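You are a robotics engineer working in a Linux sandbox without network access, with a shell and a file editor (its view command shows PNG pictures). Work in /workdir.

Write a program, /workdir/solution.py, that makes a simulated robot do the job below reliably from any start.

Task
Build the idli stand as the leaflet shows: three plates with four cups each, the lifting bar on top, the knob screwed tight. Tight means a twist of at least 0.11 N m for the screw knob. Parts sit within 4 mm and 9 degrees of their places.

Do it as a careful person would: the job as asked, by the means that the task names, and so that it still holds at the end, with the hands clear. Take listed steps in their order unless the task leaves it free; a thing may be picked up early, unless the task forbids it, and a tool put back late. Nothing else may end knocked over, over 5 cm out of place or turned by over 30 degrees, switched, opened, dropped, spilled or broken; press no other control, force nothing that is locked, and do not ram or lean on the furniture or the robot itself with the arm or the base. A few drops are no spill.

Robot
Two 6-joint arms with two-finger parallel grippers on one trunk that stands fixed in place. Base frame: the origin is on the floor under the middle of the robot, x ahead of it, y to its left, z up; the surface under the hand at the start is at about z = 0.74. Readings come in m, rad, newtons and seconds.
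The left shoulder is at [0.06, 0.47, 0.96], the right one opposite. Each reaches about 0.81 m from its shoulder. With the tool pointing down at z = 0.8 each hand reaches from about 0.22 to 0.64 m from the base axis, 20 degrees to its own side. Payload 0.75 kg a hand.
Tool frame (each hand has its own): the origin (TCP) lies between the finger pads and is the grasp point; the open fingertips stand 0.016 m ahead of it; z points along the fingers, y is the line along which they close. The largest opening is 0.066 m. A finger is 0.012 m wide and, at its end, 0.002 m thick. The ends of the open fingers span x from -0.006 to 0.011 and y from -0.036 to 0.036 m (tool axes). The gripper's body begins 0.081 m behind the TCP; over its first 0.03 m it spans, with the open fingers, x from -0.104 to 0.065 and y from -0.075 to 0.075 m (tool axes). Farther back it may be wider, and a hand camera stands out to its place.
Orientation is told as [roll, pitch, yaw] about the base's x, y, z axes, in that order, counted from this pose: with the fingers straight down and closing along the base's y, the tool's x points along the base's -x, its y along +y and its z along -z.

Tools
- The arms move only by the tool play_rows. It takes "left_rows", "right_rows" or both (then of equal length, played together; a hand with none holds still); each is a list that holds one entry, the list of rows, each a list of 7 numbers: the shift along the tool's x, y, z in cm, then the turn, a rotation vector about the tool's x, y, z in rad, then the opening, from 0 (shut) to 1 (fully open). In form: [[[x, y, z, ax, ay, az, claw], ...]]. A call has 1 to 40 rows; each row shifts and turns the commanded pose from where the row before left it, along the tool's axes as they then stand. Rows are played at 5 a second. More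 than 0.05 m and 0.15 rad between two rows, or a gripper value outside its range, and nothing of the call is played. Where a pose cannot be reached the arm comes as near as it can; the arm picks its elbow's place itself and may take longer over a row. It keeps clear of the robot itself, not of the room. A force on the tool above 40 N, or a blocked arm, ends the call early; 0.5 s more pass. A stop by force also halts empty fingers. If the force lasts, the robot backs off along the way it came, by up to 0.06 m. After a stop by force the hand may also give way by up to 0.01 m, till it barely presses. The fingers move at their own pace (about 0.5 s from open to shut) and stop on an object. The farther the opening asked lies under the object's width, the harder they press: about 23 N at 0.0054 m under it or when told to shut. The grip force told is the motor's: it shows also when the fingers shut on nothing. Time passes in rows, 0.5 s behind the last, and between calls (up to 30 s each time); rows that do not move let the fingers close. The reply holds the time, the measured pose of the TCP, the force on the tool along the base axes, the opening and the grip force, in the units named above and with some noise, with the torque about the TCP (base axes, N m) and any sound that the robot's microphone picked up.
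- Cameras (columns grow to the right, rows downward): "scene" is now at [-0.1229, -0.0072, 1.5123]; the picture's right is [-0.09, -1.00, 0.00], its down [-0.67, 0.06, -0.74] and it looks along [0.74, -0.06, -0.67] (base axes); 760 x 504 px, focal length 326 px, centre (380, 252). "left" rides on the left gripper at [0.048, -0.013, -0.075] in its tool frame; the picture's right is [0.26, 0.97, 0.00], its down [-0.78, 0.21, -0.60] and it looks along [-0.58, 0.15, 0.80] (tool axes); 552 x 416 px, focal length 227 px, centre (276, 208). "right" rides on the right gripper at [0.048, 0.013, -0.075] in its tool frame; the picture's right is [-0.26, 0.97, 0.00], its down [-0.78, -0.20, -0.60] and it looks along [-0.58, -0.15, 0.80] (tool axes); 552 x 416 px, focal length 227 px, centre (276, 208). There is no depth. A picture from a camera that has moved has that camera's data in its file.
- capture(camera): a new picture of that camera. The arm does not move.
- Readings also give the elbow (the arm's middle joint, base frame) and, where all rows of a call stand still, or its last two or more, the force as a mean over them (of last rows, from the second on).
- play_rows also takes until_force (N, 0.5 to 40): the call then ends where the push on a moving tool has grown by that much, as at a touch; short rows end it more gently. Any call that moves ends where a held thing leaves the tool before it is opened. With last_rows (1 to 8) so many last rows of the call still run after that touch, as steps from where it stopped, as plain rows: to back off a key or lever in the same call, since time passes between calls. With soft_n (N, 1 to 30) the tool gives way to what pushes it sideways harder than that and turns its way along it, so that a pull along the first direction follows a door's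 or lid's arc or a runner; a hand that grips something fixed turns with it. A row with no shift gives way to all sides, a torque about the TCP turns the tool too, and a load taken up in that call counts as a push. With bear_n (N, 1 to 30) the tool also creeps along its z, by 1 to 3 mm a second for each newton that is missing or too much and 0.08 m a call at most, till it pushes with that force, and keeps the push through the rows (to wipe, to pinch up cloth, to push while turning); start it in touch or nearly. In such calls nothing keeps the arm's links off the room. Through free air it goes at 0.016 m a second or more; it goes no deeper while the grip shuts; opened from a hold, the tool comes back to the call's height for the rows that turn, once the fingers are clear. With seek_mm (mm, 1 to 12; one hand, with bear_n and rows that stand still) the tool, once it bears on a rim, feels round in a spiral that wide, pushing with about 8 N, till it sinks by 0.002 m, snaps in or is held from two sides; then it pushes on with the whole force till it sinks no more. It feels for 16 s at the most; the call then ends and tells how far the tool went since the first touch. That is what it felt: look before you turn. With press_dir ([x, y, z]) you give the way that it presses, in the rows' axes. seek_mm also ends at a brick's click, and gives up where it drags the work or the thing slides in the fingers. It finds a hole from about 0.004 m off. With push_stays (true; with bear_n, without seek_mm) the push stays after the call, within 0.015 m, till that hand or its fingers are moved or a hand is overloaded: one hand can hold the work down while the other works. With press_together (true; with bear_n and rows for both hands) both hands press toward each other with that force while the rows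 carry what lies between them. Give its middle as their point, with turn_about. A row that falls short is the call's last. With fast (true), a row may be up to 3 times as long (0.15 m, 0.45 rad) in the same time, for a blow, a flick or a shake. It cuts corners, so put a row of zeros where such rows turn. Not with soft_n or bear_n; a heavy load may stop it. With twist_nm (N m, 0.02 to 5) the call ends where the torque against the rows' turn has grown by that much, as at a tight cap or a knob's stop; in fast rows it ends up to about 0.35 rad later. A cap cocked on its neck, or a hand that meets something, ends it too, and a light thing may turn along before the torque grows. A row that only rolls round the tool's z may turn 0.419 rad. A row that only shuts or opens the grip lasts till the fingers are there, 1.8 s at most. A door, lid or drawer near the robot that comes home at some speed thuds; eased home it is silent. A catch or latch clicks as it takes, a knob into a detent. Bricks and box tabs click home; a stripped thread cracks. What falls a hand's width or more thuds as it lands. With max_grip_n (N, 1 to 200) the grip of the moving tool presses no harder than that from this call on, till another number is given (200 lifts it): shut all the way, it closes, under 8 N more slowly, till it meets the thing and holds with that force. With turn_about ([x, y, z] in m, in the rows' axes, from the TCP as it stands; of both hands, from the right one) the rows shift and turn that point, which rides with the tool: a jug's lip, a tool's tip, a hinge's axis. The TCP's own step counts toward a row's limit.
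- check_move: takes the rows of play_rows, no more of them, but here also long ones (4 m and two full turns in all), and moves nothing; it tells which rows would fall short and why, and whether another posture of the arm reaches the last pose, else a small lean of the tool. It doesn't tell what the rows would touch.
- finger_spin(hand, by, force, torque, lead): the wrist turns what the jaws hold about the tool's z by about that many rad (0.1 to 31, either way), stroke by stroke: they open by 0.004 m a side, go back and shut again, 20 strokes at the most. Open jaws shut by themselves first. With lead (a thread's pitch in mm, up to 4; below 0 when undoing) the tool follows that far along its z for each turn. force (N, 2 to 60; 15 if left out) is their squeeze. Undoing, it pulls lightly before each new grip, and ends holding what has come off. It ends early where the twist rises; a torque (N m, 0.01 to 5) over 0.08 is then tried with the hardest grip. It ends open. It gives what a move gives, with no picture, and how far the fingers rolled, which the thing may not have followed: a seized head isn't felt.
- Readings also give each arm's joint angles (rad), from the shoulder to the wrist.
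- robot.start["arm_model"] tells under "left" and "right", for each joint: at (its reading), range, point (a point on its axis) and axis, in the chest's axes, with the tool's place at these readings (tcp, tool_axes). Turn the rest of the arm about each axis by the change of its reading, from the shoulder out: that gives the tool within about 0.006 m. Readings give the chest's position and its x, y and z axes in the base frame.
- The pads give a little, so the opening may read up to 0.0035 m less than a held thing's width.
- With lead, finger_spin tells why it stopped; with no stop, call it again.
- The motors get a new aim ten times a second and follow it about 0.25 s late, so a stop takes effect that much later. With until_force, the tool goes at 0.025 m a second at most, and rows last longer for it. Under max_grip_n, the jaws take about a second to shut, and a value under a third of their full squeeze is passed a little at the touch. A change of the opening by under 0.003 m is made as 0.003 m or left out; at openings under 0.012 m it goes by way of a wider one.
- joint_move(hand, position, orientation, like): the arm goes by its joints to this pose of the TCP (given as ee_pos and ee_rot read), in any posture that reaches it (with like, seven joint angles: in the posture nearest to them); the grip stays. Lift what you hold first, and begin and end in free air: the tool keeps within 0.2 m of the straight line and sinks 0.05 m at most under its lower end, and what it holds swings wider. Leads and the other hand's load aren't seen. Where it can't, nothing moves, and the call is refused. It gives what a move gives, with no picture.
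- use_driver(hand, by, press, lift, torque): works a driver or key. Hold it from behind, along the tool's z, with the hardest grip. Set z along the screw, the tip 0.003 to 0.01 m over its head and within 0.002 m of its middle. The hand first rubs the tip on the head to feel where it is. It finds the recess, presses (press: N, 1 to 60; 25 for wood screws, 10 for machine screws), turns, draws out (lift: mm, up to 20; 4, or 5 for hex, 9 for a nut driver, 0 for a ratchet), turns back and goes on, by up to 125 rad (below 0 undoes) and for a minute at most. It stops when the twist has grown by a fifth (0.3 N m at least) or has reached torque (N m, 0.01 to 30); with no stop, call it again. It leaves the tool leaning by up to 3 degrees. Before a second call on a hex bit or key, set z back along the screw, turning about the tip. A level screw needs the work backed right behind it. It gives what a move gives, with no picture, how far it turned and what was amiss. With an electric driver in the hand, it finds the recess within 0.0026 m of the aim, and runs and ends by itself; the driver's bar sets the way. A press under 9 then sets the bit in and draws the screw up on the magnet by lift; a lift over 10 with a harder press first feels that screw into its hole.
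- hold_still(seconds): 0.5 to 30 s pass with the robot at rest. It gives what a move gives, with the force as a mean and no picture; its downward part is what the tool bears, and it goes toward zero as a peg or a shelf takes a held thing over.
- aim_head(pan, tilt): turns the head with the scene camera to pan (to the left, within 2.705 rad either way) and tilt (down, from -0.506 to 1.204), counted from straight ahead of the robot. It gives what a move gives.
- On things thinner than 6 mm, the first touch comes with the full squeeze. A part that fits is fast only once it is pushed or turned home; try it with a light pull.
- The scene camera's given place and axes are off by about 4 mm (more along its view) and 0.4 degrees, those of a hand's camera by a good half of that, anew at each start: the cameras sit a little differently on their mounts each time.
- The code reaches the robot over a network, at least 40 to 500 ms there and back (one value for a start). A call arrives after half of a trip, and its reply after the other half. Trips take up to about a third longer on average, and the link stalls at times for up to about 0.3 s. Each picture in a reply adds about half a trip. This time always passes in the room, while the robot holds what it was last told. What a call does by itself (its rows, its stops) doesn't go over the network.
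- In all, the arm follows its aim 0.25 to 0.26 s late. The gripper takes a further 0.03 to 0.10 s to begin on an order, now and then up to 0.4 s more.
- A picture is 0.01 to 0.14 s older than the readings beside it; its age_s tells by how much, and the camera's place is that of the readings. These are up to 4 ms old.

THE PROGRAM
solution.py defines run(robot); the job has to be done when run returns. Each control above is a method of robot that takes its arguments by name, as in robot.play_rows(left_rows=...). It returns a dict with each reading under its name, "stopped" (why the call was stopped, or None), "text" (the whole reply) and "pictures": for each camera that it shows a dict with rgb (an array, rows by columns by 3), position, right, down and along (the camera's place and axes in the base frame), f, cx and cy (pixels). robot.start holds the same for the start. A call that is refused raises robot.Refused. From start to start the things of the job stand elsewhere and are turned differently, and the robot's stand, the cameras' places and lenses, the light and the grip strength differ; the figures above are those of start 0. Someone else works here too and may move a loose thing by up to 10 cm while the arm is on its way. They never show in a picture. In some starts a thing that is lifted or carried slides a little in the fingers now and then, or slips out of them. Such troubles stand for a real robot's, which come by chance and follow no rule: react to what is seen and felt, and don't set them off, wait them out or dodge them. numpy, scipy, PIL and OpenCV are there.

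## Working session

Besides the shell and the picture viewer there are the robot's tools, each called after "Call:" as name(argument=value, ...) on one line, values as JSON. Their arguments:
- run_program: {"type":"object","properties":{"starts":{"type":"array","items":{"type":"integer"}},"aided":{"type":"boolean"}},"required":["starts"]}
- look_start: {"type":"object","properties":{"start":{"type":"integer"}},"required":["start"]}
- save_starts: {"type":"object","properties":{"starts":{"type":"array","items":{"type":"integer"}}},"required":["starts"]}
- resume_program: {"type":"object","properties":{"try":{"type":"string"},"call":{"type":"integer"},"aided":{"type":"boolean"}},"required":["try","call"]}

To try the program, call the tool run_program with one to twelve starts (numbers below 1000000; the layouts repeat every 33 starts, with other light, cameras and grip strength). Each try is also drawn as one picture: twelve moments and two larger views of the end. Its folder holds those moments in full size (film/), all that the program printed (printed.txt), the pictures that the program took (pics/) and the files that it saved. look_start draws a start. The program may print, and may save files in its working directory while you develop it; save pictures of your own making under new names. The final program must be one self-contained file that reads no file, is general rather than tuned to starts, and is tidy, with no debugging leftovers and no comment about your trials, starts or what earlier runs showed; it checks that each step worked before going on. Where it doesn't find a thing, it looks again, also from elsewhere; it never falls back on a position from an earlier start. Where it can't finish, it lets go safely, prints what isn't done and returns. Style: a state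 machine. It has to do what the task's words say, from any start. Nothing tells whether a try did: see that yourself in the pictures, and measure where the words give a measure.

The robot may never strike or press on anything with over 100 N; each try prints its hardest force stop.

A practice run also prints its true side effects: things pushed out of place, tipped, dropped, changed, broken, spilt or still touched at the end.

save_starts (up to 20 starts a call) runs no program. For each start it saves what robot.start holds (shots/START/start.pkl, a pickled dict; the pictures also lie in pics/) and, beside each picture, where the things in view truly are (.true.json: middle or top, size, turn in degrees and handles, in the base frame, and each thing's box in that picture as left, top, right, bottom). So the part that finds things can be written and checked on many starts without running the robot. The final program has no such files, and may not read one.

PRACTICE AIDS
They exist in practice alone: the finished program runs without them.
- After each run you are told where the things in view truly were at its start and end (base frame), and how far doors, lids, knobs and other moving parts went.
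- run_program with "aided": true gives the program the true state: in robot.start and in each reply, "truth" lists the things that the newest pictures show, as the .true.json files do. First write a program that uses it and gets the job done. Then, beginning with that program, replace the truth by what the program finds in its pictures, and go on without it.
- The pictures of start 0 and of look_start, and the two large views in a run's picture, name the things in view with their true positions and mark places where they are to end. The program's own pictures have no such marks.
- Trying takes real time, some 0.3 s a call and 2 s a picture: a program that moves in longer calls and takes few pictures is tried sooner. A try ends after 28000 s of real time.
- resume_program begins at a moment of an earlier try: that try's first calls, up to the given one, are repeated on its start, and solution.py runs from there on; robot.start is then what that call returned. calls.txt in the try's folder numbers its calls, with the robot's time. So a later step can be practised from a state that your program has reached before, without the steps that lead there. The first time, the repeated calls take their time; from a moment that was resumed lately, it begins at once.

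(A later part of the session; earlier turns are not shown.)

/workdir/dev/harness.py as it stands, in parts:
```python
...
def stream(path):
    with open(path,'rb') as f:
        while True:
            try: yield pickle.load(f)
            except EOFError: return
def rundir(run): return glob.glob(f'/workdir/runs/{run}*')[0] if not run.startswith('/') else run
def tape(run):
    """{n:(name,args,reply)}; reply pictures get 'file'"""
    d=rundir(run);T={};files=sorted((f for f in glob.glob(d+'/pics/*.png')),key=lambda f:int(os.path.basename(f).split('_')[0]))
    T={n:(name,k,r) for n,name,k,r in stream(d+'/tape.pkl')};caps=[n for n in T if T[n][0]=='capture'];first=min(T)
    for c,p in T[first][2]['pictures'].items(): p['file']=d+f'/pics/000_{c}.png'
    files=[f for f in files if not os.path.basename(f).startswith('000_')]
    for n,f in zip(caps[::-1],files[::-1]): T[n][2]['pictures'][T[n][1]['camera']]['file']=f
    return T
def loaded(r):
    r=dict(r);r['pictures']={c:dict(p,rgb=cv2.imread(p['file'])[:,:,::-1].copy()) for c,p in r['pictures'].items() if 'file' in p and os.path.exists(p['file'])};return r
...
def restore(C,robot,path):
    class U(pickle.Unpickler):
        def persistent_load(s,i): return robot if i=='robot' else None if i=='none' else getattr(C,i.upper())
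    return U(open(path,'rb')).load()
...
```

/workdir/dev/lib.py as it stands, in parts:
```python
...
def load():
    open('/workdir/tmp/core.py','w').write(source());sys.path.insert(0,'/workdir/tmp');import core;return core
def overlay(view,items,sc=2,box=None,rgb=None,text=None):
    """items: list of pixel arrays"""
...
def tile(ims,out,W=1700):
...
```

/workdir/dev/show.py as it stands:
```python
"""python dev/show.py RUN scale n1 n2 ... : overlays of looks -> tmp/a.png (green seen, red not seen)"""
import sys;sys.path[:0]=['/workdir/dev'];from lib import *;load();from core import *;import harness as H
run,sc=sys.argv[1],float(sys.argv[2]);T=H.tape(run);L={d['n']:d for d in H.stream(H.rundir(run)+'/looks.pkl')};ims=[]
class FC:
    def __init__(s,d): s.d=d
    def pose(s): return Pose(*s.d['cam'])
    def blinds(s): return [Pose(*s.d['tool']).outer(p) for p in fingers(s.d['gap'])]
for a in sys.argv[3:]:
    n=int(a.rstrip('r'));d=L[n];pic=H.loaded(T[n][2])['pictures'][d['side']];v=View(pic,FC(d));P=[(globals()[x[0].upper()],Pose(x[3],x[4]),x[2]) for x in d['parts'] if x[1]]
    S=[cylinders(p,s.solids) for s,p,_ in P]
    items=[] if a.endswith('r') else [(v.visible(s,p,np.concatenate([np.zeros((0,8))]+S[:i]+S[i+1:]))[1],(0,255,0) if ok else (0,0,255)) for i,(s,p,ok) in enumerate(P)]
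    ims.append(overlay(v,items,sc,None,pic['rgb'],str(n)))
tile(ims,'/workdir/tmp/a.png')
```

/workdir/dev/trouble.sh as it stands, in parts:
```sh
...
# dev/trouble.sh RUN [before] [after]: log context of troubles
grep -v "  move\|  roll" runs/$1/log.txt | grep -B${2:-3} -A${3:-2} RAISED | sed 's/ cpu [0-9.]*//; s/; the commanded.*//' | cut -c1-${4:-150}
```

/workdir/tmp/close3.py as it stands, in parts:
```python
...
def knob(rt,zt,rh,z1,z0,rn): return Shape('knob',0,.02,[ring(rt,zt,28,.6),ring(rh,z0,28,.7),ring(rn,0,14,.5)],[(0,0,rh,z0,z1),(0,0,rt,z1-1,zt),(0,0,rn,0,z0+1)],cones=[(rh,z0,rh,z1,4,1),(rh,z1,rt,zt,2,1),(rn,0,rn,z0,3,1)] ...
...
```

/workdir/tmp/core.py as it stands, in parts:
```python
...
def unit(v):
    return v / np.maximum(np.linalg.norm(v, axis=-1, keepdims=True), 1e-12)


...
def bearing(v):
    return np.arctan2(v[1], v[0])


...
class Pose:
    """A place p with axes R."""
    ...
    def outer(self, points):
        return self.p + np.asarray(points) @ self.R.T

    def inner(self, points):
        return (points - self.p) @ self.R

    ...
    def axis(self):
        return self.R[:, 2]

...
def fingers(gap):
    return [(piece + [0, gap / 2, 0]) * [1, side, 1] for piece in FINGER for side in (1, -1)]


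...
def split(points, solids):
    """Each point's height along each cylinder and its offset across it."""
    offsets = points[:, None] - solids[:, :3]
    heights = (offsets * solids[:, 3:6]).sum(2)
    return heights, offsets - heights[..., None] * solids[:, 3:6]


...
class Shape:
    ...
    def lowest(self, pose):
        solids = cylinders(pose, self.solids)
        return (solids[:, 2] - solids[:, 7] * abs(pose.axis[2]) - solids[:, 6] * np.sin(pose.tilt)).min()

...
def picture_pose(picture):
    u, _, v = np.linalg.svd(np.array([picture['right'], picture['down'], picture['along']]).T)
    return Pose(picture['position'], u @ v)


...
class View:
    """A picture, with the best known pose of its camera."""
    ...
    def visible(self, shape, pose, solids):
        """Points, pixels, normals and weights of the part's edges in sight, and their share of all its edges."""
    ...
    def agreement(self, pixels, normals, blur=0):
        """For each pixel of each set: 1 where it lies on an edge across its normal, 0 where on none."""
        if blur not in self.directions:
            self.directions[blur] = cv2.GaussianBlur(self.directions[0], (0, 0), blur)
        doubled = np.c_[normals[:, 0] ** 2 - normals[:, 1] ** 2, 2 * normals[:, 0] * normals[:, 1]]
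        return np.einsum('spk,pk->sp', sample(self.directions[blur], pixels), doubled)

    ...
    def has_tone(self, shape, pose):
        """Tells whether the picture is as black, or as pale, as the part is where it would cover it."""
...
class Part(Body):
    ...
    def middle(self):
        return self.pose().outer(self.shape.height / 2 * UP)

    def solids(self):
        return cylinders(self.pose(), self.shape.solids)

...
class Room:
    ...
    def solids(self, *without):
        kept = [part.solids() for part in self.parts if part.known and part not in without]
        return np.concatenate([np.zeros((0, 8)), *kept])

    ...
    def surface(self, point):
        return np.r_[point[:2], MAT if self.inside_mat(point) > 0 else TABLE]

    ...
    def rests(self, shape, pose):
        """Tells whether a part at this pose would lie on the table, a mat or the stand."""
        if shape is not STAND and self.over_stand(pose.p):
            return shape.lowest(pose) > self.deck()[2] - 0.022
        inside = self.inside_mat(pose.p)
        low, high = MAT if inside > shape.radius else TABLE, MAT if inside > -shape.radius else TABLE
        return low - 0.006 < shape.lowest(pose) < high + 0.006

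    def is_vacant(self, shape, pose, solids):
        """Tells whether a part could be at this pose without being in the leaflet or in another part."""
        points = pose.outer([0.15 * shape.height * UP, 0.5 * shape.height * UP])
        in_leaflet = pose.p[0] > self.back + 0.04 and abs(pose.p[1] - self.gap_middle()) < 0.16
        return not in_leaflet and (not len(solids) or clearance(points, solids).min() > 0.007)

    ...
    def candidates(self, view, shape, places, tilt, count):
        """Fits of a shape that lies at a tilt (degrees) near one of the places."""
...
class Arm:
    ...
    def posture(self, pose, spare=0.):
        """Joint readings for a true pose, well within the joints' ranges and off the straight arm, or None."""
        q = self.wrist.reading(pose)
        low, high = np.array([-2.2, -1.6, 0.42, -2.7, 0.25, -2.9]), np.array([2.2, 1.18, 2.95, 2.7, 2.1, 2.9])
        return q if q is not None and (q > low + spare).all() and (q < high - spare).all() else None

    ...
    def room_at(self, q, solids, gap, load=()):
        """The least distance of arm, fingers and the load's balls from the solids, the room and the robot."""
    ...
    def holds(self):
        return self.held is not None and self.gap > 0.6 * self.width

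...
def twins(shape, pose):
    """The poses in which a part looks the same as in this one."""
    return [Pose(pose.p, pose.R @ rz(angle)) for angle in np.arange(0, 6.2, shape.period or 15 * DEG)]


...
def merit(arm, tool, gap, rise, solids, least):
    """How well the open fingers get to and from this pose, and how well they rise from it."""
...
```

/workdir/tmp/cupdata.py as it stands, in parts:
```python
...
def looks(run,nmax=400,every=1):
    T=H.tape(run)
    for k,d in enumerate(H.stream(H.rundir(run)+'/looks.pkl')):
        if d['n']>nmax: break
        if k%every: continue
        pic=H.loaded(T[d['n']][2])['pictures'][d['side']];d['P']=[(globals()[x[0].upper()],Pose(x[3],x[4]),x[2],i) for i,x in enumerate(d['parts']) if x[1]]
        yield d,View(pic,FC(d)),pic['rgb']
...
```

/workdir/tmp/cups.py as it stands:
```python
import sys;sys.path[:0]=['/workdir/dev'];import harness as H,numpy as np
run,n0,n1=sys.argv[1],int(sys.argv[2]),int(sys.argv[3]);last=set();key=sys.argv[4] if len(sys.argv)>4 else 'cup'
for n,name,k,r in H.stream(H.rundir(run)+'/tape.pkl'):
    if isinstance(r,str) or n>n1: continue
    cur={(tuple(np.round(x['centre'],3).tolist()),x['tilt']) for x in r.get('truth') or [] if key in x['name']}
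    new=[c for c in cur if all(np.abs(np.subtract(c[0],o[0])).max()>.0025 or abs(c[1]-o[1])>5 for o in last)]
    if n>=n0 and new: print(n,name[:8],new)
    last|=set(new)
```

```bash
cd /workdir; cp tmp/a.png tmp/b.png; grep -v "  move\|  roll" runs/019_start13/log.txt | sed 's/ cpu [0-9.]*//; s/; the commanded.*//' | grep  "RAISED\|choose -> fetch" | cut -c1-130;  grep -v "  move\|  roll" runs/019_start13/log.txt | head -50 | cut -c1-140; python - <<'E'
import sys;sys.path[:0]=['/workdir/dev'];import harness as H
T=H.tape('019_start13');print([(x['centre'],x['tilt'],x['yaw']) for x in T[0][2]['truth'] if x['tilt']>3])
E
```

```text
 101    280 choose -> fetch S0 at [ 0.468 -0.056  0.74 ] tilt 0 right lean 57 worth 3.4 seat None
 121    351 choose -> fetch P1 at [0.576 0.153 0.749] tilt 0 left lean 50 worth 3.5 seat 0
 139    405 choose -> fetch C6 at [ 0.452 -0.2    0.749] tilt 0 right lean 40 worth 3.8 seat 1
 154    444 choose -> fetch C8 at [ 0.532 -0.2    0.749] tilt 0 right lean 40 worth 3.8 seat 2
 170    491 choose -> fetch C9 at [ 0.35  -0.279  0.749] tilt 2 right lean 40 worth 3.6 seat 4
 184    528 choose -> fetch C7 at [ 0.486 -0.27   0.749] tilt 0 right lean 40 worth 3.8 seat 3
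 199    569 choose -> fetch P2 at [0.371 0.365 0.749] tilt 0 left lean 55 worth 3.2 seat 5
 220    626 choose -> fetch C11 at [ 0.561 -0.284  0.749] tilt 1 right lean 40 worth 3.9 seat 6
 234    662 choose -> fetch C16 at [ 0.661 -0.173  0.746] tilt 20 right lean 48 worth 3.1 seat 7
 248    702 choose -> fetch C10 at [ 0.349 -0.382  0.749] tilt 1 right lean 40 worth 3.5 seat 9
 264    745 choose -> fetch C13 at [ 0.453 -0.378  0.749] tilt 2 right lean 40 worth 3.6 seat 8
 278    783 choose -> fetch P3 at [0.629 0.39  0.75 ] tilt 0 left lean 55 worth 3.7 seat 10
 301    840 choose -> fetch C15 at [ 0.714 -0.261  0.741] tilt 0 right lean 40 worth 3.7 seat 11
 315    877 choose -> fetch C14 at [ 0.431 -0.46   0.74 ] tilt 0 right lean 40 worth 3.6 seat 12
 334    926 choose -> fetch C12 at [ 0.545 -0.451  0.74 ] tilt 0 right lean 32 worth 3.5 seat 14
 363   1007 choose -> fetch C17 at [ 0.37  -0.001  0.867] tilt 5 right lean 40 worth 3.9 seat 13
 366   1019 fetch RAISED Trouble('the cup is not where it was')
 381   1068 choose -> fetch C17 at [ 0.36  -0.009  0.868] tilt 5 right lean 40 worth 3.8 seat 13
 384   1081 fetch RAISED Trouble('the cup is not where it was')
 442   1262 choose -> fetch C17 at [ 0.385 -0.017  0.88 ] tilt 61 right lean 40 worth 3.4 seat 13
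 445   1274 fetch RAISED Trouble('the cup is not where it was')
 449   1284 choose -> fetch C17 at [ 0.424 -0.064  0.866] tilt 27 right lean 24 worth 3.2 seat 13
 451   1293 fetch RAISED Trouble('the cup is not where it was')
 460   1324 choose -> fetch C17 at [0.368 0.002 0.869] tilt 4 right lean 32 worth 3.4 seat 13
 463   1335 fetch RAISED Trouble('the cup is not where it was')
 521   1517 choose -> fetch C17 at [0.37  0.001 0.867] tilt 4 right lean 24 worth 3.3 seat 13
 524   1531 fetch RAISED Trouble('the cup is not where it was')
 533   1560 choose -> fetch C17 at [ 0.384 -0.017  0.882] tilt 63 right lean 40 worth 1.9 seat 13
 536   1574 fetch RAISED Trouble('the cup is not where it was')
 598   1771 choose -> fetch C17 at [0.367 0.002 0.868] tilt 4 right lean 15 worth 3.2 seat 13
 601   1784 fetch RAISED Trouble('the cup is not where it was')
 661   1969 choose -> fetch C17 at [ 0.36  -0.007  0.868] tilt 5 right lean 15 worth 3.0 seat 13
 668   1992 fetch RAISED Trouble('the fingers have closed to 0 mm on the cup')
   4      7 begin -> survey cpu 0.0 
   7     19    look l P2:99 P1:90 P3:82 B4:66
   9     23    look l P1:87/5.8 B4:63
  11     29    look l P3:84/5.0
  13     32    look l P2:93/3.5 P1:88/1.8 P3:78 B4:50
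  15     36    look l P2:90/3.3 P1:85/1.7 B4:56 K5:52/2.2
  18     44    look r S0:73/3.2 C13:87/3.7 C7:82/3.2 C6:78/1.8 C14:78/1.5 C11:77/4.2 C8:74 C12:73/4.7 C15:51/2.7
  20     51    look r C10:70/3.6 C9:74/4.8 C13:75 C14:78/1.6 C7:79 C6:72/2.4 C12:71/3.1 C8:66/1.4
  22     59    look r S0:68/1.6 C9:81 C6:76 C7:80/2.2 C8:77/3.0 C11:75/1.6
  24     66    look r C11:86/1.8 C15:65/1.5
  26     73    look r C12:74 c17?:48/3.5 C11:75/1.8 C7:79 C8:63/2.3 C15:66/2.4
  26     73 survey -> choose cpu 23.3 
  26     73 choose -> find_stand cpu 0.0 
  30     83    look r S0:72/1.2 C6:79/1.5 C8:79/1.9 C7:81 C11:77/1.9
  31     83    look r S0:71 C6:76 C8:76 C7:84 C11:76
  31     83 find_stand -> choose cpu 2.2 
  31     83 choose -> search cpu 0.0 
  34     93    look l P2:99/1.9 P1:74 S0:63 B4:54/1.2 K5:74/2.6
  34     93 search -> choose cpu 0.4 
  34     93 choose -> search cpu 0.0 
  37    102    look r S0:71/3.4 C6:85/2.8 C7:78/1.4 C8:84/1.6 C11:84/1.7 C16:54/2.1 C15:66/1.6 c17?:49/2.6
  37    102 search -> choose cpu 0.6 
  37    102 choose -> search cpu 0.0 
  39    106    look r C9:86/3.2 C10:87/1.6 C13:65/1.2 C14:73/1.6 C6:58 C7:67 C8:53 C11:56 C12:68
  39    106 search -> choose cpu 0.5 
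  39    106 choose -> search cpu 0.0 
  41    110    look r C12:79 C11:74/3.1 C17:59/1.7
  41    110 search -> choose cpu 0.2 
  41    110 choose -> search cpu 0.0 
  43    114    look r C16:62/5.7 C15:77 c17?:45
  43    114 search -> choose cpu 0.2 
  43    114 choose -> search cpu 0.0 
  45    119    look r C15:80/1.3 C16:75
  45    119 search -> choose cpu 0.2 
  45    119 choose -> search cpu 0.0 
  47    123    look r C17:59/1.4 C15:72
  47    123 search -> choose cpu 0.8 
  47    123 choose -> search cpu 0.0 
  49    126    look r C12:55 C15:54 C16:62/1.6
  49    126 search -> choose cpu 1.3 
  49    126 choose -> search cpu 0.0 
  51    131    look r S0:71/2.6 C6:82 C8:80/1.5 c16?:34 c15?:50
  51    131 search -> choose cpu 1.3 
  51    131 choose -> search cpu 0.0 
  53    137    look r S0:73/1.5 B4:52/1.4
  53    137 search -> choose cpu 1.8 
  53    137 choose -> search cpu 0.0 
  56    149    look l S0:64/2.0 P1:97 C8:55/2.0 c16?:12/1.4
  56    149 search -> choose cpu 2.4 
  56    149 choose -> search cpu 0.0 
[([0.662, -0.172, 0.761], 21, 164.0), ([0.67, -0.388, 0.761], 63, 75.0)]
```

View /workdir/tmp/b.png

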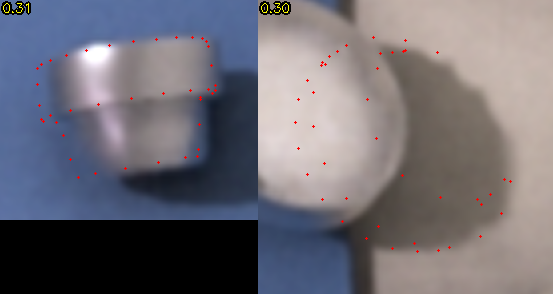

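```bash
cd /workdir; cat > tmp/tipq.py <<'E'
import sys,pickle;sys.path[:0]=['/workdir/dev'];from lib import *;C=load();from core import *;import harness as H
class FC:
    carrier=True
    def __init__(s,d): s.d=d
    def pose(s): return Pose(*s.d['cam'])
    def blinds(s): return [Pose(*s.d['tool']).outer(p) for p in fingers(s.d['gap'])]
out=[];ims=[]
for run in sys.argv[1:]:
    T=H.tape(run);job=H.restore(C,None,H.rundir(run)+'/state_end.pkl');room=job.room;cnt=0
    for d in H.stream(H.rundir(run)+'/looks.pkl'):
        cups=[x for x in d['truth'] or [] if 'cup' in x['name']];cam=Pose(*d['cam'])
        for t in cups:
            c=np.array(t['centre'])
            if t['tilt']<40 or np.linalg.norm(c-cam.p)>.33 or c[2]>.775 or cnt>9: continue
            v=View(H.loaded(T[d['n']][2])['pictures'][d['side']],FC(d))
            if v.visible(CUP,Pose(c-.016*UP),[])[4]<.7: continue
            cnt+=1
            for p,x in zip(room.parts,d['parts']):
                p.carrier=None;p.local=Pose(x[3],x[4]);p.known=x[1] and np.linalg.norm(p.middle()-c)>.03
            places=[room.surface(c+[x,y,0]) for x in(-.08,0,.08) for y in (-.08,0,.08)]
            fits=[f for tilt in (0,64,180) for f in room.candidates(v,CUP,places,tilt,6)]
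            fits=[f for f in fits if f.share>.45 and room.rests(CUP,f.pose) and v.has_tone(CUP,f.pose) and room.is_vacant(CUP,f.pose,room.solids())]
            def mean(f):
                _,px,nm,w,_=v.visible(CUP,f.pose,room.solids());return v.agreement(px[None],nm)[0]@w/w.sum()
            mid=lambda f:f.pose.outer(.016*UP)
            true=[f for f in fits if np.linalg.norm(mid(f)-c)<.014];false=[f for f in fits if all(np.linalg.norm(mid(f)-x['centre'])>.035 for x in cups)]
            b=max(true,key=lambda f:f.evidence,default=None);w=max(false,key=lambda f:f.quality,default=None)
            print(run[4:],d['n'],'d %.2f'%np.linalg.norm(c-cam.p),b and 'q %.2f m %.2f tilt %.0f az %.0f view %.0f'%(b.quality,mean(b),b.pose.tilt/DEG,bearing(b.pose.axis)/DEG,np.arccos(unit(cam.p-c)@b.pose.axis)/DEG),'| false',w and '%.2f m %.2f'%(w.quality,mean(w)),flush=True)
            if b and b.quality<.56: ims.append(overlay(v,[(v.visible(CUP,b.pose,[])[1][::2],(0,0,255))],3,'auto',text='%s %d %.2f'%(run[9:],d['n'],b.quality)))
tile(ims,'/workdir/tmp/a.png')
E
timeout 560 python tmp/tipq.py 019_start0 019_start1 019_start2 019_start5 019_start9 019_start13
```

```text
start0 22 d 0.26 q 0.56 m 0.72 tilt 63 az -176 view 74 | false 0.27 m 0.28
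start0 56 d 0.20 q 0.75 m 0.76 tilt 64 az -177 view 48 | false 0.26 m 0.30
start0 65 d 0.27 q 0.61 m 0.64 tilt 63 az -176 view 81 | false 0.26 m 0.32
start0 116 d 0.17 q 0.65 m 0.72 tilt 63 az -176 view 68 | false 0.45 m 0.50
start1 26 d 0.24 q 0.71 m 0.75 tilt 63 az -89 view 47 | false 0.36 m 0.44
start1 37 d 0.23 q 0.59 m 0.67 tilt 63 az -90 view 63 | false 0.19 m 0.24
start1 39 d 0.30 q 0.66 m 0.68 tilt 63 az -90 view 67 | false 0.39 m 0.42
start1 205 d 0.29 q 0.83 m 0.85 tilt 59 az -91 view 124 | false 0.34 m 0.43
start1 210 d 0.26 None | false 0.14 m 0.38
start1 320 d 0.16 q 0.87 m 0.89 tilt 62 az -93 view 11 | false 0.50 m 0.71
start1 326 d 0.15 q 0.83 m 0.85 tilt 66 az -89 view 25 | false 0.13 m 0.67
start1 335 d 0.17 q 0.83 m 0.84 tilt 64 az -91 view 56 | false 0.41 m 0.49
start2 135 d 0.27 q 0.36 m 0.42 tilt 62 az 22 view 93 | false 0.26 m 0.28
start5 48 d 0.24 q 0.73 m 0.74 tilt 64 az -175 view 55 | false 0.35 m 0.43
start5 123 d 0.31 q 0.57 m 0.60 tilt 64 az -174 view 81 | false 0.27 m 0.30
start5 131 d 0.17 q 0.72 m 0.76 tilt 63 az -175 view 66 | false 0.20 m 0.31
start9 22 d 0.26 q 0.63 m 0.71 tilt 63 az -180 view 77 | false 0.45 m 0.44
start9 35 d 0.20 q 0.73 m 0.78 tilt 63 az 179 view 50 | false 0.21 m 0.55
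start9 48 d 0.27 q 0.69 m 0.72 tilt 62 az 180 view 59 | false 0.25 m 0.30
start9 48 d 0.24 q 0.79 m 0.81 tilt 63 az -163 view 54 | false 0.26 m 0.24
start9 57 d 0.26 q 0.55 m 0.67 tilt 63 az -180 view 77 | false 0.27 m 0.39
start9 90 d 0.17 q 0.56 m 0.66 tilt 63 az -180 view 70 | false 0.27 m 0.36
start9 90 d 0.21 q 0.61 m 0.72 tilt 66 az -161 view 86 | false 0.23 m 0.45
start9 94 d 0.19 q 0.56 m 0.74 tilt 64 az -163 view 86 | false 0.16 m 0.21
start9 148 d 0.32 q 0.60 m 0.61 tilt 63 az -162 view 84 | false 0.29 m 0.40
start9 184 d 0.17 q 0.68 m 0.73 tilt 63 az -163 view 69 | false 0.25 m 0.28
start13 24 d 0.30 q 0.57 m 0.62 tilt 63 az 2 view 100 | false 0.25 m 0.38
start13 26 d 0.28 q 0.49 m 0.53 tilt 63 az 3 view 98 | false 0.56 m 0.67
start13 37 d 0.32 q 0.46 m 0.54 tilt 62 az 2 view 107 | false 0.32 m 0.42
start13 43 d 0.24 q 0.45 m 0.50 tilt 64 az 2 view 85 | false 0.25 m 0.29
start13 47 d 0.20 q 0.54 m 0.57 tilt 63 az 2 view 85 | false 0.35 m 0.39
start13 49 d 0.25 q 0.48 m 0.53 tilt 64 az 2 view 91 | false 0.27 m 0.37
start13 64 d 0.32 q 0.63 m 0.67 tilt 62 az 3 view 115 | false 0.32 m 0.41
start13 68 d 0.28 q 0.46 m 0.48 tilt 64 az 1 view 90 | false 0.23 m 0.30
start13 74 d 0.27 None | false 0.40 m 0.47
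start13 337 d 0.27 q 0.72 m 0.73 tilt 59 az 1 view 116 | false 0.26 m 0.34
```

View /workdir/tmp/a.png

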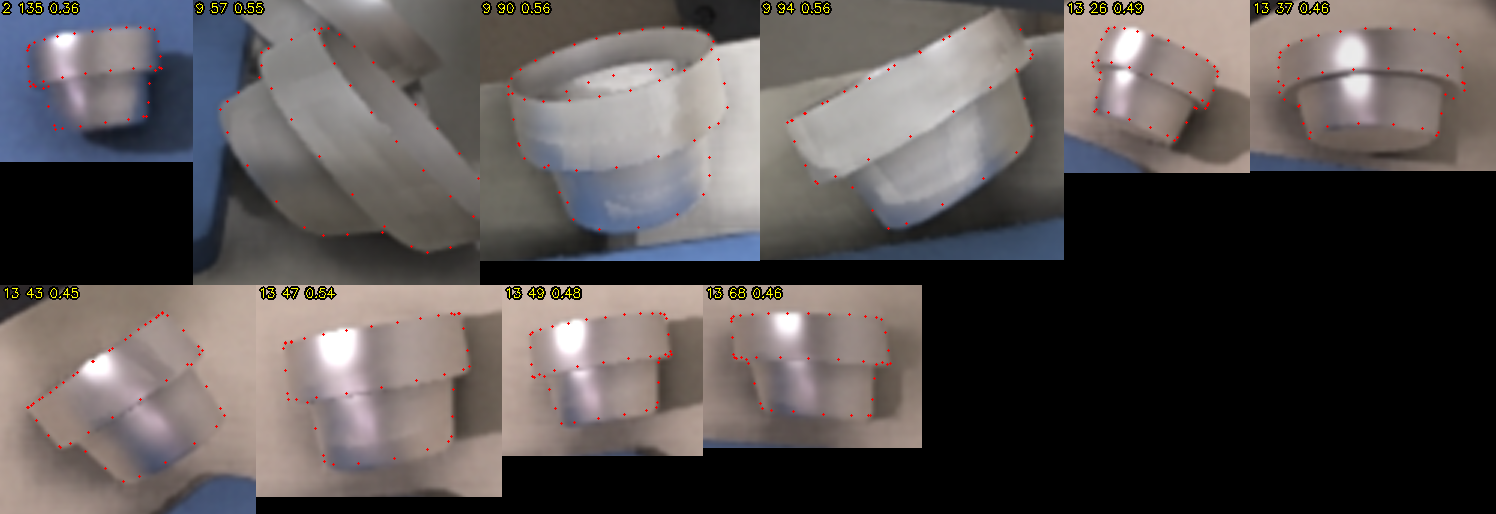

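```bash
cd /workdir; grep -n "choose -> fetch K5" runs/019_start14/log.txt | head -2; awk '/choose -> fetch K5/{f=1} f' runs/019_start14/log.txt | head -64 | sed 's/ cpu [0-9.]*//; s/; the commanded.*//' | cut -c1-140; python tmp/cups.py 019_start14 370 420 knob
```

```text
387 play_row [((0.349, -0.047, 0.952), 0)]
388 play_row [((0.248, -0.442, 0.112), 110)]
389 play_row [((0.251, -0.458, 0.013), 180)]
```

```bash
cd /workdir; awk '$1>=364 && $1<=404' runs/019_start14/log.txt | sed 's/ cpu [0-9.]*//; s/; the commanded.*//' | cut -c1-140; python - <<'E'
import sys;sys.path[:0]=['/workdir/dev'];import harness as H
T=H.tape('019_start14')
for n in range(376,391): print(n,T[n][0],[(x['name'][:9],x['centre'],x['tilt']) for x in T[n][2].get('truth') or [] if 'knob' in x['name'] or 'stand' in x['name']],T[n][2].get('left_finger_gap'))
E
```

```text
 364    954       move l 0.008 miss [-0.6 -1.1 -1. ] [ 0.2  0.1 -0.1] F [-0.8  0.3 -3. ]
 364    954 lower -> verify 
 365    954    look l B4:66 C12:66/1.6 C15:67/2.3 c14?:50/1.4 K5:73
 365    954 verify -> choose miss 0.0 -0.6mm 0.0deg
 365    954 choose -> tighten 
 366    960       move l 0.035 miss [ 1.1 -0.4  1.7] [-0.6 -0.8 -0.2] F [ 3.9 -0.8  1.9]
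 367    963       move r 0.035 miss [-1.4  1.3  0.7] [-0.1 -0.3  0.1] F [-3.3 -5.2 -1.3]
 368    963    look r B4:67/1.4 C12:79/2.2 C14:56/2.4 K5:53 C15:57 C16:67
 369    967       move r 0.006 miss [-2.  -0.9 -0.8] [-0.1 -0.3  0.2] F [-4.5 -6.3 -1.6]
 370    969       move r 0.004 miss [-0.7 -1.4 -0.6] [-0.   0.3  0.2] F [-0.5  0.1  1. ]
 371    970       move r 0.004 miss [-1.8 -1.1 -1.5] [-0.4  0.1  0.2] F [-4.  -5.1 -1.8]
 372    972       move r 0.004 miss [1.3 3.  0.3] [ 0.4 -0.5 -0.2] F [-4.1 -5.4 -1.7]
 373    974       move r 0.004 miss [-2.2 -3.6 -0.5] [-0.4  0.5 -0.4] F [5.3 7.6 0.4]
 375    975    look r B4:74/1.7 K5:49 C12:66/2.2 C14:58/1.9 C15:61/1.2
 377    978    look r B4:85/1.4 K5:54/1.8 C15:72/3.1 C12:63
 379    981    look r P2:82 B4:68 K5:53/1.4 C14:64/2.3 C16:80 C12:60/1.9
 379    981 tighten -> stroke 
 381    984    look r B4:82 K5:38 C16:67/1.4 C14:62/1.6 C15:66/1.3
 382    986       move r 0.004 miss [1.6 0.3 0.5] [ 0.2 -0.1  0.1] F [-4.5 -6.7 -1.4]
 383    988       move r 0.004 miss [-1.5 -1.4 -0.3] [-0.7  0.2 -0.4] F [ 0.7 -0.8 -0.7]
 384    989       move r 0.004 miss [-0.6 -0.7 -2.5] [-0.2  0.1  0. ] F [4.9 7.1 1.3]
 385    991       move r 0.004 miss [ 0.1 -0.9 -1.2] [-0.2 -0.1 -0. ] F [ 2.8  2.6 -0.8]
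 387   1002       roll 5.00 q5 2.405 T [ 0.06 -0.04  0.03] F [-1.5 -3.  -3.4] gap 0.0315 None
 388   1004 stroke -> stroke knob z 194.1 stand [ 0.353 -0.047  0.74 ] -126.2 tight False
 390   1007    look r B4:79/1.5 k5?:10/2.1 C16:64/1.8 C14:70/1.6 C15:76/4.2
 391   1010       move r 0.004 miss [0.6 1.3 3. ] [ 0.5 -0.4  0.1] F [-0.8 -2.7  1.4]
 392   1012       move r 0.004 miss [-1.1 -0.1 -1.5] [-0.2  0.2 -0.2] F [ 0.1 -0.5  1.2]
 393   1013       move r 0.004 miss [ 0.  -1.   0.4] [-0.2  0.2 -0.2] F [ 0.  -0.3 -1.2]
 394   1014       move r 0.004 miss [ 0.4 -0.4  2.2] [-0.1  0.1 -0.1] F [-3.2 -4.2 -1.7]
 395   1018 stroke RAISED Trouble('the knob is not between the fingers')
 397   1023       move r 0.008 miss [-0.6  0.1 -0.8] [ 0.1 -0.1  0.3] F [-5.1 -8.2 -3.4]
 397   1023 recover -> choose 
 397   1023 choose -> search 
 398   1030       move r 0.035 miss [2.3 3.6 2. ] [ 0.1 -0.4  0.3] F [3.  4.6 0.6]
 399   1030    look r P2:79 B4:63 C12:61/1.8 C14:69/1.2 c17?:46 C15:62/1.3 c16?:50
 399   1030 search -> choose 
 399   1030 choose -> fetch K5 at [ 0.379 -0.07   0.886] tilt 24 right lean 30 worth 3.6 seat None
 400   1038       move r 0.035 miss [0.2 0.5 0.2] [ 0.   0.1 -0.2] F [-4.2 -5.8 -1.8]
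 401   1038    look r P2:78 b4?:34 C14:77 C16:82/1.7 C12:69 C15:69/1.5 k5?:14/3.1
 401   1038 fetch RAISED Trouble('the knob is not where it was')
 403   1044       move r 0.008 miss [-1.  -1.  -0.5] [0.1 0.1 0.2] F [-4.8 -6.2 -2.7]
 403   1044 recover -> choose 
 403   1044 choose -> search 
 404   1048       move r 0.035 miss [2.4 1.7 2. ] [ 0.1 -0.3  0.4] F [3.5 4.5 0.9]
376 play_rows [('idli stan', [0.349, -0.048, 0.841], 0), ('screw kno', [0.349, -0.048, 0.947], 0)] 0.0475
377 capture [('idli stan', [0.349, -0.048, 0.841], 0), ('screw kno', [0.349, -0.048, 0.947], 0)] None
378 play_rows [('idli stan', [0.349, -0.048, 0.841], 0), ('screw kno', [0.349, -0.048, 0.947], 0)] 0.0475
379 capture [('idli stan', [0.349, -0.048, 0.841], 0), ('screw kno', [0.349, -0.048, 0.947], 0)] None
380 play_rows [('idli stan', [0.349, -0.048, 0.841], 0), ('screw kno', [0.349, -0.048, 0.947], 0)] 0.0475
381 capture [('idli stan', [0.349, -0.048, 0.841], 0), ('screw kno', [0.349, -0.048, 0.947], 0)] None
382 play_rows [('idli stan', [0.349, -0.048, 0.841], 0), ('screw kno', [0.349, -0.048, 0.947], 0)] 0.0475
383 play_rows [('idli stan', [0.349, -0.048, 0.841], 0), ('screw kno', [0.349, -0.048, 0.947], 0)] 0.0475
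384 play_rows [('idli stan', [0.349, -0.048, 0.841], 0), ('screw kno', [0.349, -0.048, 0.947], 0)] 0.0475
385 play_rows [('idli stan', [0.349, -0.048, 0.841], 0), ('screw kno', [0.349, -0.048, 0.947], 0)] 0.0475
386 play_rows [('idli stan', [0.349, -0.048, 0.841], 0), ('screw kno', [0.349, -0.048, 0.947], 0)] 0.0475
387 play_rows [('idli stan', [0.349, -0.048, 0.841], 0), ('screw kno', [0.349, -0.047, 0.952], 0)] 0.0475
388 play_rows [('idli stan', [0.349, -0.048, 0.841], 0), ('screw kno', [0.248, -0.442, 0.112], 110)] 0.0475
389 play_rows [('idli stan', [0.349, -0.048, 0.841], 0), ('screw kno', [0.251, -0.458, 0.013], 180)] 0.0475
390 capture [('idli stan', [0.349, -0.048, 0.841], 0), ('screw kno', [0.251, -0.458, 0.013], 180)] None
```

```bash
cd /workdir; cat > tmp/kn2.py <<'E'
import sys;sys.path[:0]=['/workdir/dev'];import harness as H,numpy as np
for run in sys.argv[1:]:
    T=H.tape(run);n0=[int(l.split()[0]) for l in open(H.rundir(run)+'/log.txt') if 'tighten -> stroke' in l]
    if not n0: continue
    print(run);c=0;prev=None
    for n in range(n0[0],max(T)):
        name,k,r=T[n]
        if name!='play_rows' or 'right_rows' not in k: continue
        if 'max_grip_n' in k or 'twist_nm' in k or prev=='tw':
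            kn=[x['centre'] for x in r['truth'] if 'knob' in x['name']]
            print('  ',n,'grip' if 'max_grip_n' in k else 'roll' if 'twist_nm' in k else 'open',np.round(np.array(r['right_ee_pos'])*1e3,1),'F',r['right_ft_force'],'gap',r['right_finger_gap'],kn,[x['yaw'] for x in r['truth'] if 'knob' in x['name']]);c+=1
        prev='tw' if 'twist_nm' in k else None
        if c>=6: break
E
python tmp/kn2.py 019_start14 019_start0 019_start1 019_start5 019_start9 018_start3 018_start4 018_start6 018_start7 | cut -c1-130; python dev/show.py 019_start14 1.5 381r 390r
```

```text
019_start14
   386 grip [347.7 -45.8 961.4] F [0.5, 3.4, 0.1] gap 0.0315 [[0.349, -0.048, 0.947]] [-96.0]
   387 roll [348.1 -45.3 966.7] F [-1.5, -3.0, -3.4] gap 0.0315 [[0.349, -0.047, 0.952]] [-22.0]
   388 open [348.1 -45.1 967.2] F [0.1, 0.4, -1.3] gap 0.0456 [[0.248, -0.442, 0.112]] [150.0]
   395 grip [347.6 -44.7 963.9] F [1.0, 1.7, -0.5] gap 0.0 [[0.251, -0.458, 0.013]] [131.0]
019_start0
   371 grip [396.4 -60.4 959.1] F [-1.3, -0.8, 0.1] gap 0.0314 [[0.393, -0.058, 0.947]] [-14.0]
   372 roll [395.3 -59.7 958.7] F [-1.9, -2.6, 0.0] gap 0.0314 [[0.393, -0.058, 0.946]] [60.0]
   373 open [395.8 -60.1 958.6] F [-0.5, -0.3, 1.0] gap 0.0465 [[0.393, -0.058, 0.946]] [60.0]
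   378 grip [393.7 -61.6 961.2] F [-2.6, -1.8, -5.7] gap 0.0307 [[0.392, -0.058, 0.946]] [62.0]
   379 roll [395.5 -62.3 961.2] F [1.4, 1.3, 0.8] gap 0.0307 [[0.393, -0.059, 0.945]] [137.0]
   380 open [395.6 -62.6 961.4] F [-0.3, -1.8, 0.0] gap 0.0455 [[0.393, -0.059, 0.945]] [137.0]
019_start1
   403 grip [337.1  -3.7 962.3] F [1.4, 3.2, 7.8] gap 0.0308 [[0.337, -0.003, 0.947]] [-164.0]
   404 roll [337.4  -3.8 961.6] F [-2.5, -5.8, 0.6] gap 0.0308 [[0.337, -0.003, 0.946]] [-91.0]
   405 open [337.7  -3.2 960.7] F [3.7, 4.9, 3.2] gap 0.0456 [[0.337, -0.003, 0.946]] [-91.0]
   411 grip [335.9  -4.1 958.2] F [1.4, 2.4, 7.0] gap 0.0315 [[0.337, -0.003, 0.946]] [-91.0]
   412 roll [337.7  -4.9 957. ] F [1.6, 1.9, 7.3] gap 0.0315 [[0.337, -0.003, 0.945]] [-17.0]
   413 open [338.2  -4.7 955.9] F [3.7, 5.6, 2.3] gap 0.0464 [[0.337, -0.003, 0.945]] [-17.0]
019_start5
   381 grip [393.2 -54.3 962.3] F [-3.3, -4.7, 1.6] gap 0.0315 [[0.395, -0.058, 0.947]] [-15.0]
   382 roll [393.5 -54.6 960.4] F [0.8, 0.7, 5.0] gap 0.0315 [[0.395, -0.057, 0.946]] [60.0]
   383 open [393.1 -53.2 960.2] F [-1.2, -1.7, -0.6] gap 0.0455 [[0.395, -0.057, 0.946]] [60.0]
   387 grip [392.8 -54.7 962.8] F [6.6, 7.8, -0.1] gap 0.0306 [[0.395, -0.057, 0.946]] [61.0]
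   388 roll [393.2 -55.2 962.5] F [0.4, 1.7, -3.8] gap 0.0306 [[0.396, -0.058, 0.945]] [135.0]
   389 open [393.7 -55.7 962.7] F [3.2, 4.2, 0.1] gap 0.0456 [[0.396, -0.058, 0.945]] [135.0]
019_start9
   371 grip [390.5 -56.1 960. ] F [-1.0, -1.5, 0.5] gap 0.0315 [[0.387, -0.056, 0.947]] [-38.0]
   372 roll [390.  -56.2 959.6] F [1.0, 1.2, -2.7] gap 0.0315 [[0.387, -0.056, 0.946]] [36.0]
   373 open [389.9 -56.3 959.9] F [-0.1, -0.4, -1.8] gap 0.0464 [[0.387, -0.056, 0.946]] [36.0]
   380 grip [388.9 -56.8 958. ] F [-4.4, -4.8, -1.0] gap 0.0308 [[0.387, -0.056, 0.946]] [36.0]
   381 roll [390.6 -57.6 957.2] F [-3.0, -3.8, 0.0] gap 0.0308 [[0.387, -0.056, 0.945]] [109.0]
   382 open [390.4 -57.3 957.3] F [-4.2, -4.9, -2.3] gap 0.0457 [[0.387, -0.056, 0.945]] [109.0]
018_start3
   405 grip [344.8 -17.3 960.9] F [2.8, 5.0, -0.3] gap 0.0304 [[0.347, -0.022, 0.947]] [77.0]
   406 roll [344.9 -17.3 961.3] F [3.2, 7.6, 0.6] gap 0.0304 [[0.347, -0.022, 0.946]] [150.0]
   407 open [345.  -17.4 961.3] F [4.4, 8.4, 1.0] gap 0.0456 [[0.347, -0.022, 0.946]] [150.0]
   412 grip [345.  -17.2 961.5] F [2.8, 3.7, 0.2] gap 0.0312 [[0.347, -0.022, 0.946]] [150.0]
   413 roll [344.7 -17.3 961.4] F [3.6, 4.3, -2.4] gap 0.0312 [[0.347, -0.022, 0.945]] [-136.0]
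   414 open [344.5 -17.6 961.8] F [1.2, 2.5, -2.0] gap 0.0464 [[0.347, -0.022, 0.945]] [-137.0]
018_start4
   424 grip [332.6 -16.9 961. ] F [0.4, -1.3, 2.1] gap 0.0307 [[0.329, -0.005, 0.947]] [126.0]
   425 roll [333.9 -17.4 960.2] F [1.5, -1.9, 6.4] gap 0.0306 [[0.329, -0.005, 0.946]] [-159.0]
   426 open [333.1 -15.5 960.1] F [1.0, 1.4, 0.5] gap 0.0456 [[0.329, -0.005, 0.946]] [-159.0]
   430 grip [334.2 -16.1 964.1] F [0.8, 1.8, -2.3] gap 0.0315 [[0.329, -0.005, 0.946]] [-157.0]
   431 roll [333.5 -15.9 966.1] F [6.1, 7.8, 1.1] gap 0.0313 [[0.329, -0.005, 0.945]] [-80.0]
   432 open [333.6 -15.7 966.3] F [3.5, 5.8, 0.8] gap 0.0464 [[0.329, -0.005, 0.945]] [-80.0]
018_start6
   418 grip [420.1 -56.  961. ] F [-1.4, -2.3, 1.9] gap 0.0306 [[0.418, -0.055, 0.947]] [5.0]
   419 roll [419.5 -55.7 960.1] F [-0.8, -2.4, 0.2] gap 0.0306 [[0.418, -0.055, 0.946]] [80.0]
   420 open [419.9 -55.1 958.8] F [2.1, 1.4, 1.9] gap 0.0456 [[0.418, -0.055, 0.946]] [79.0]
   426 grip [420.1 -55.9 961.3] F [-0.3, -1.0, 2.5] gap 0.0315 [[0.418, -0.055, 0.946]] [79.0]
   427 roll [419.8 -55.3 959.6] F [3.6, 4.1, 10.7] gap 0.0315 [[0.418, -0.055, 0.945]] [154.0]
   428 open [420.7 -55.9 959.7] F [-1.0, -2.0, 0.8] gap 0.0456 [[0.418, -0.055, 0.945]] [154.0]
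018_start7
   410 grip [359.4 -82.7 961.7] F [0.0, -0.4, 6.1] gap 0.0309 [[0.358, -0.088, 0.947]] [119.0]
   411 roll [358.5 -81.7 960.9] F [-0.2, 0.5, 1.6] gap 0.0307 [[0.358, -0.088, 0.946]] [-163.0]
   412 open [358.9 -82.2 961. ] F [-3.6, -4.0, -1.8] gap 0.0456 [[0.358, -0.088, 0.946]] [-163.0]
   417 grip [357.9 -82.8 960.8] F [2.8, 1.6, 4.2] gap 0.0315 [[0.358, -0.088, 0.946]] [-163.0]
   418 roll [358.4 -83.4 960.2] F [0.0, -1.4, -0.4] gap 0.0315 [[0.358, -0.088, 0.945]] [-89.0]
   419 open [357.5 -82.6 960.4] F [1.7, 2.0, -0.5] gap 0.0455 [[0.358, -0.088, 0.945]] [-90.0]
```

View /workdir/tmp/a.png

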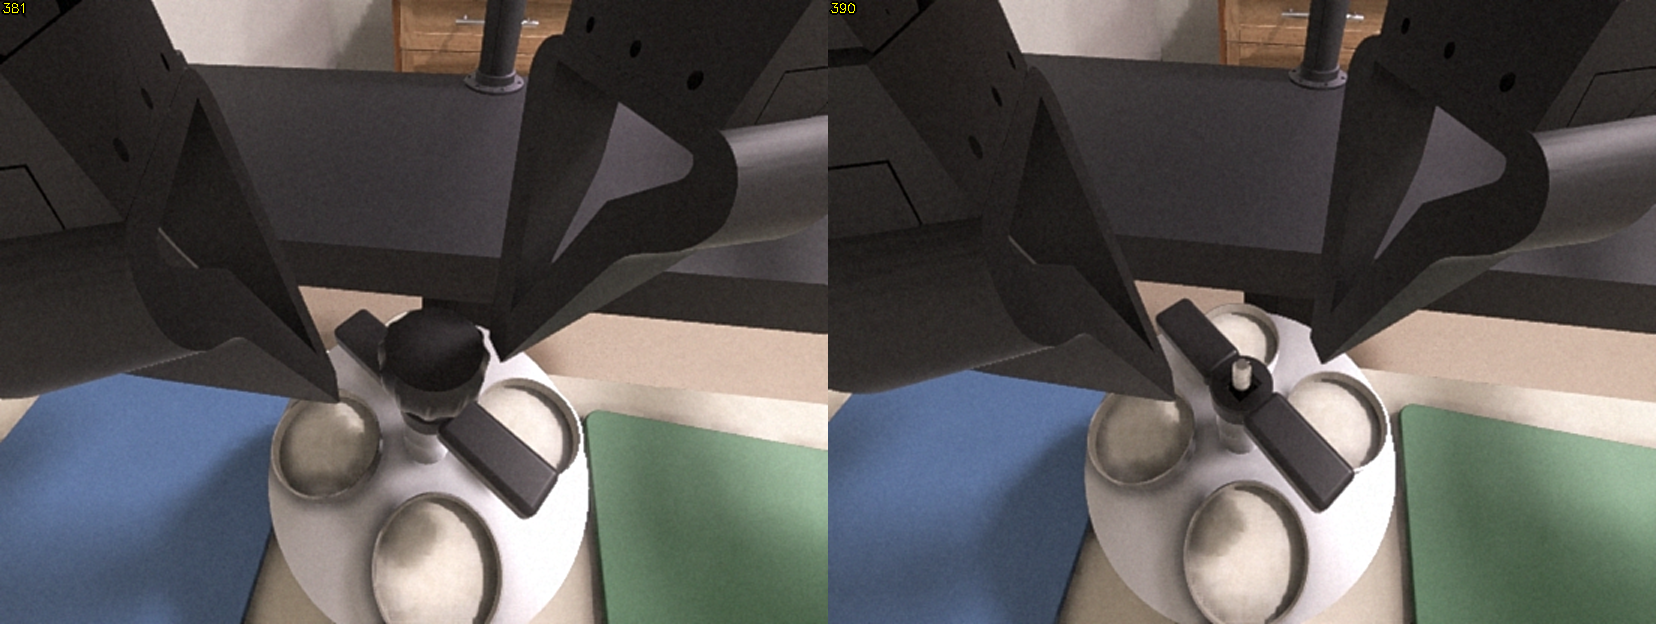

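```bash
cd /workdir; cat > tmp/bar.py <<'E'
import sys;sys.path[:0]=['/workdir/dev'];from lib import *;C=load();from core import *;import harness as H
for run in sys.argv[1:]:
    job=H.restore(C,None,H.rundir(run)+'/state_end.pkl');room=job.room;bar=room.bar;arm=job.left;T=H.tape(run)
    print(run,bar.pose().p,'tilt',bar.pose().tilt/DEG,'yaw',bar.pose().yaw/DEG,bar.pose().R[2],'mat',room.mats[0].ravel(),'lowest',BAR.lowest(bar.pose()),[(x['centre'],x['tilt'],x['yaw']) for x in T[max(T)-3][2]['truth'] if 'bar' in x['name']],'knob',room.knob.pose().p)
    g=GRIPS[BAR];sol=room.solids(bar)
    for hold,cost in g.holds[:5]:
        for tw in twins(BAR,bar.pose()):
            tool=tw@hold;q=arm.posture(tool,.04)
            print('  lean %.0f head %.0f'%(np.arccos(-tool.axis[2])/DEG,bearing(-tool.R[:,0])/DEG),None if q is None else '%.1f'%(1e3*arm.room_at(q,sol,g.wide)),merit(arm,tool,g.wide,.055,sol,-.01))
E
python tmp/bar.py 019_start10 019_start2; grep -n "look l.*B4" runs/019_start10/log.txt | head -3; python dev/show.py 019_start10 1.5 13 15
```

```text
019_start10 [0.315 0.163 0.743] tilt 20.22087500437468 yaw 90.9210831876118 [-0.01   0.346  0.938] mat [0.324 0.074 0.652 0.4  ] lowest 0.7388591750429186 [([0.316, 0.164, 0.752], 38, -89.0)] knob [0.432 0.153 0.748]
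  lean 39 head 77 -12.3 -inf
  lean 40 head -75 -12.4 -inf
  lean 31 head 82 -12.0 -inf
  lean 32 head -80 -12.0 -inf
  lean 48 head 72 -25.1 -inf
  lean 49 head -70 -12.6 -inf
  lean 25 head 86 -11.5 -inf
  lean 25 head -84 -11.5 -inf
  lean 54 head 67 None -inf
  lean 55 head -65 -12.6 -inf
019_start2 [0.259 0.148 0.746] tilt 22.721970427236094 yaw 95.64317069839896 [-0.062 -0.381  0.922] mat [0.268 0.08  0.594 0.408] lowest 0.7413577883599157 [([0.264, 0.146, 0.752], 25, 96.0)] knob [0.347 0.199 0.749]
  lean 38 head 110 None -inf
  lean 44 head -100 None -inf
  lean 30 head 106 None -inf
  lean 36 head -95 None -inf
  lean 46 head 116 None -inf
  lean 53 head -106 None -inf
  lean 25 head 101 None -inf
  lean 29 head -90 None -inf
  lean 52 head 120 None -inf
  lean 59 head -112 None -inf
```

View /workdir/tmp/a.png

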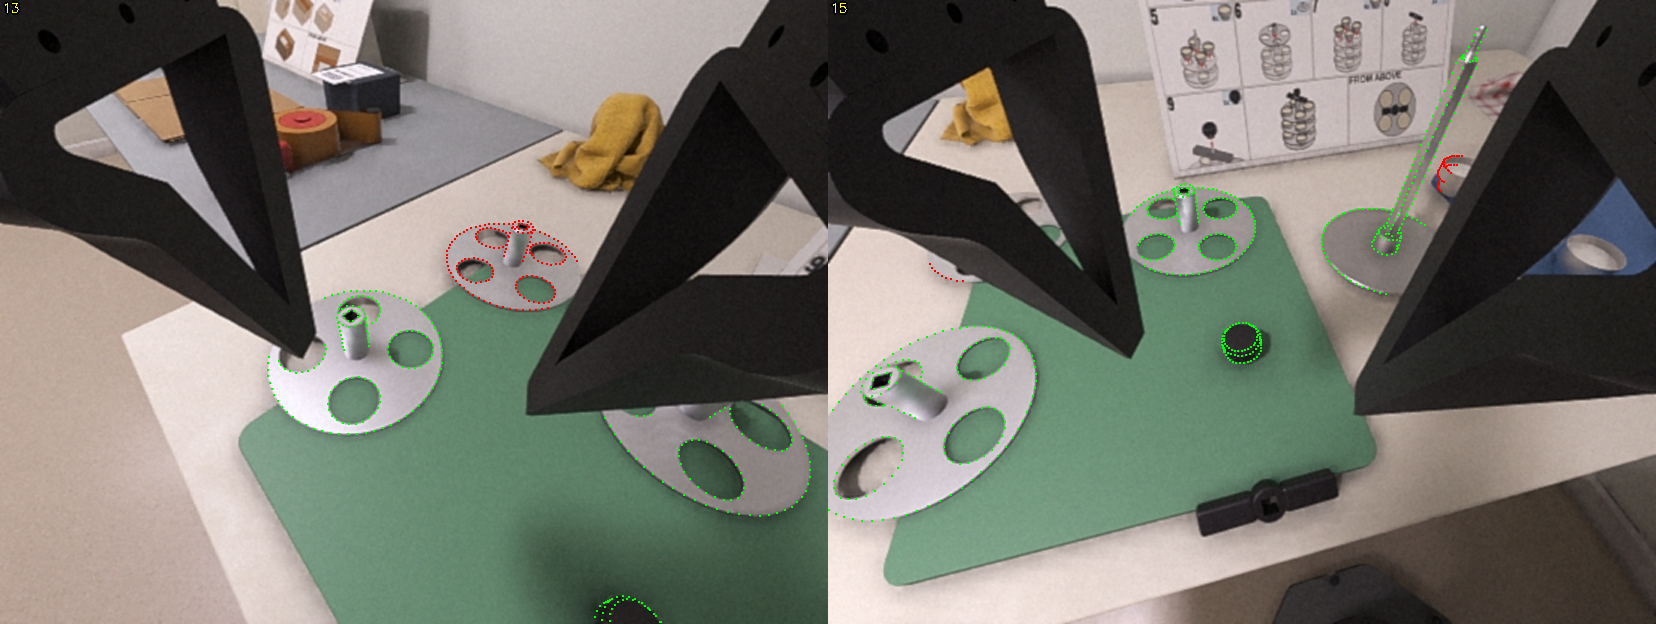

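```bash
cd /workdir; cat > tmp/allbar.py <<'E'
import sys,pickle;sys.path[:0]=['/workdir/dev'];from lib import *;C=load();from core import *
ims=[]
for s in range(32):
    st=pickle.load(open(f'/workdir/shots/{s}/start.pkl','rb'));p=st['pictures']['scene'];cam=picture_pose(p)
    xs,ys=np.arange(.56,.16,-.002),np.arange(.44,0.02,-.002);g=np.stack(np.meshgrid(xs,ys,[.75],indexing='ij'),-1)[:,:,0];l=cam.inner(g);uv=l[...,:2]/l[...,2:]*p['f']+[p['cx'],p['cy']]
    im=cv2.remap(np.ascontiguousarray(p['rgb'][:,:,::-1]),uv.astype(np.float32),None,cv2.INTER_CUBIC);cv2.putText(im,str(s),(2,14),0,.5,(0,0,255),2);ims.append(im)
tile(ims,'/workdir/tmp/a.png')
E
python tmp/allbar.py
```

```text
(no output)
```

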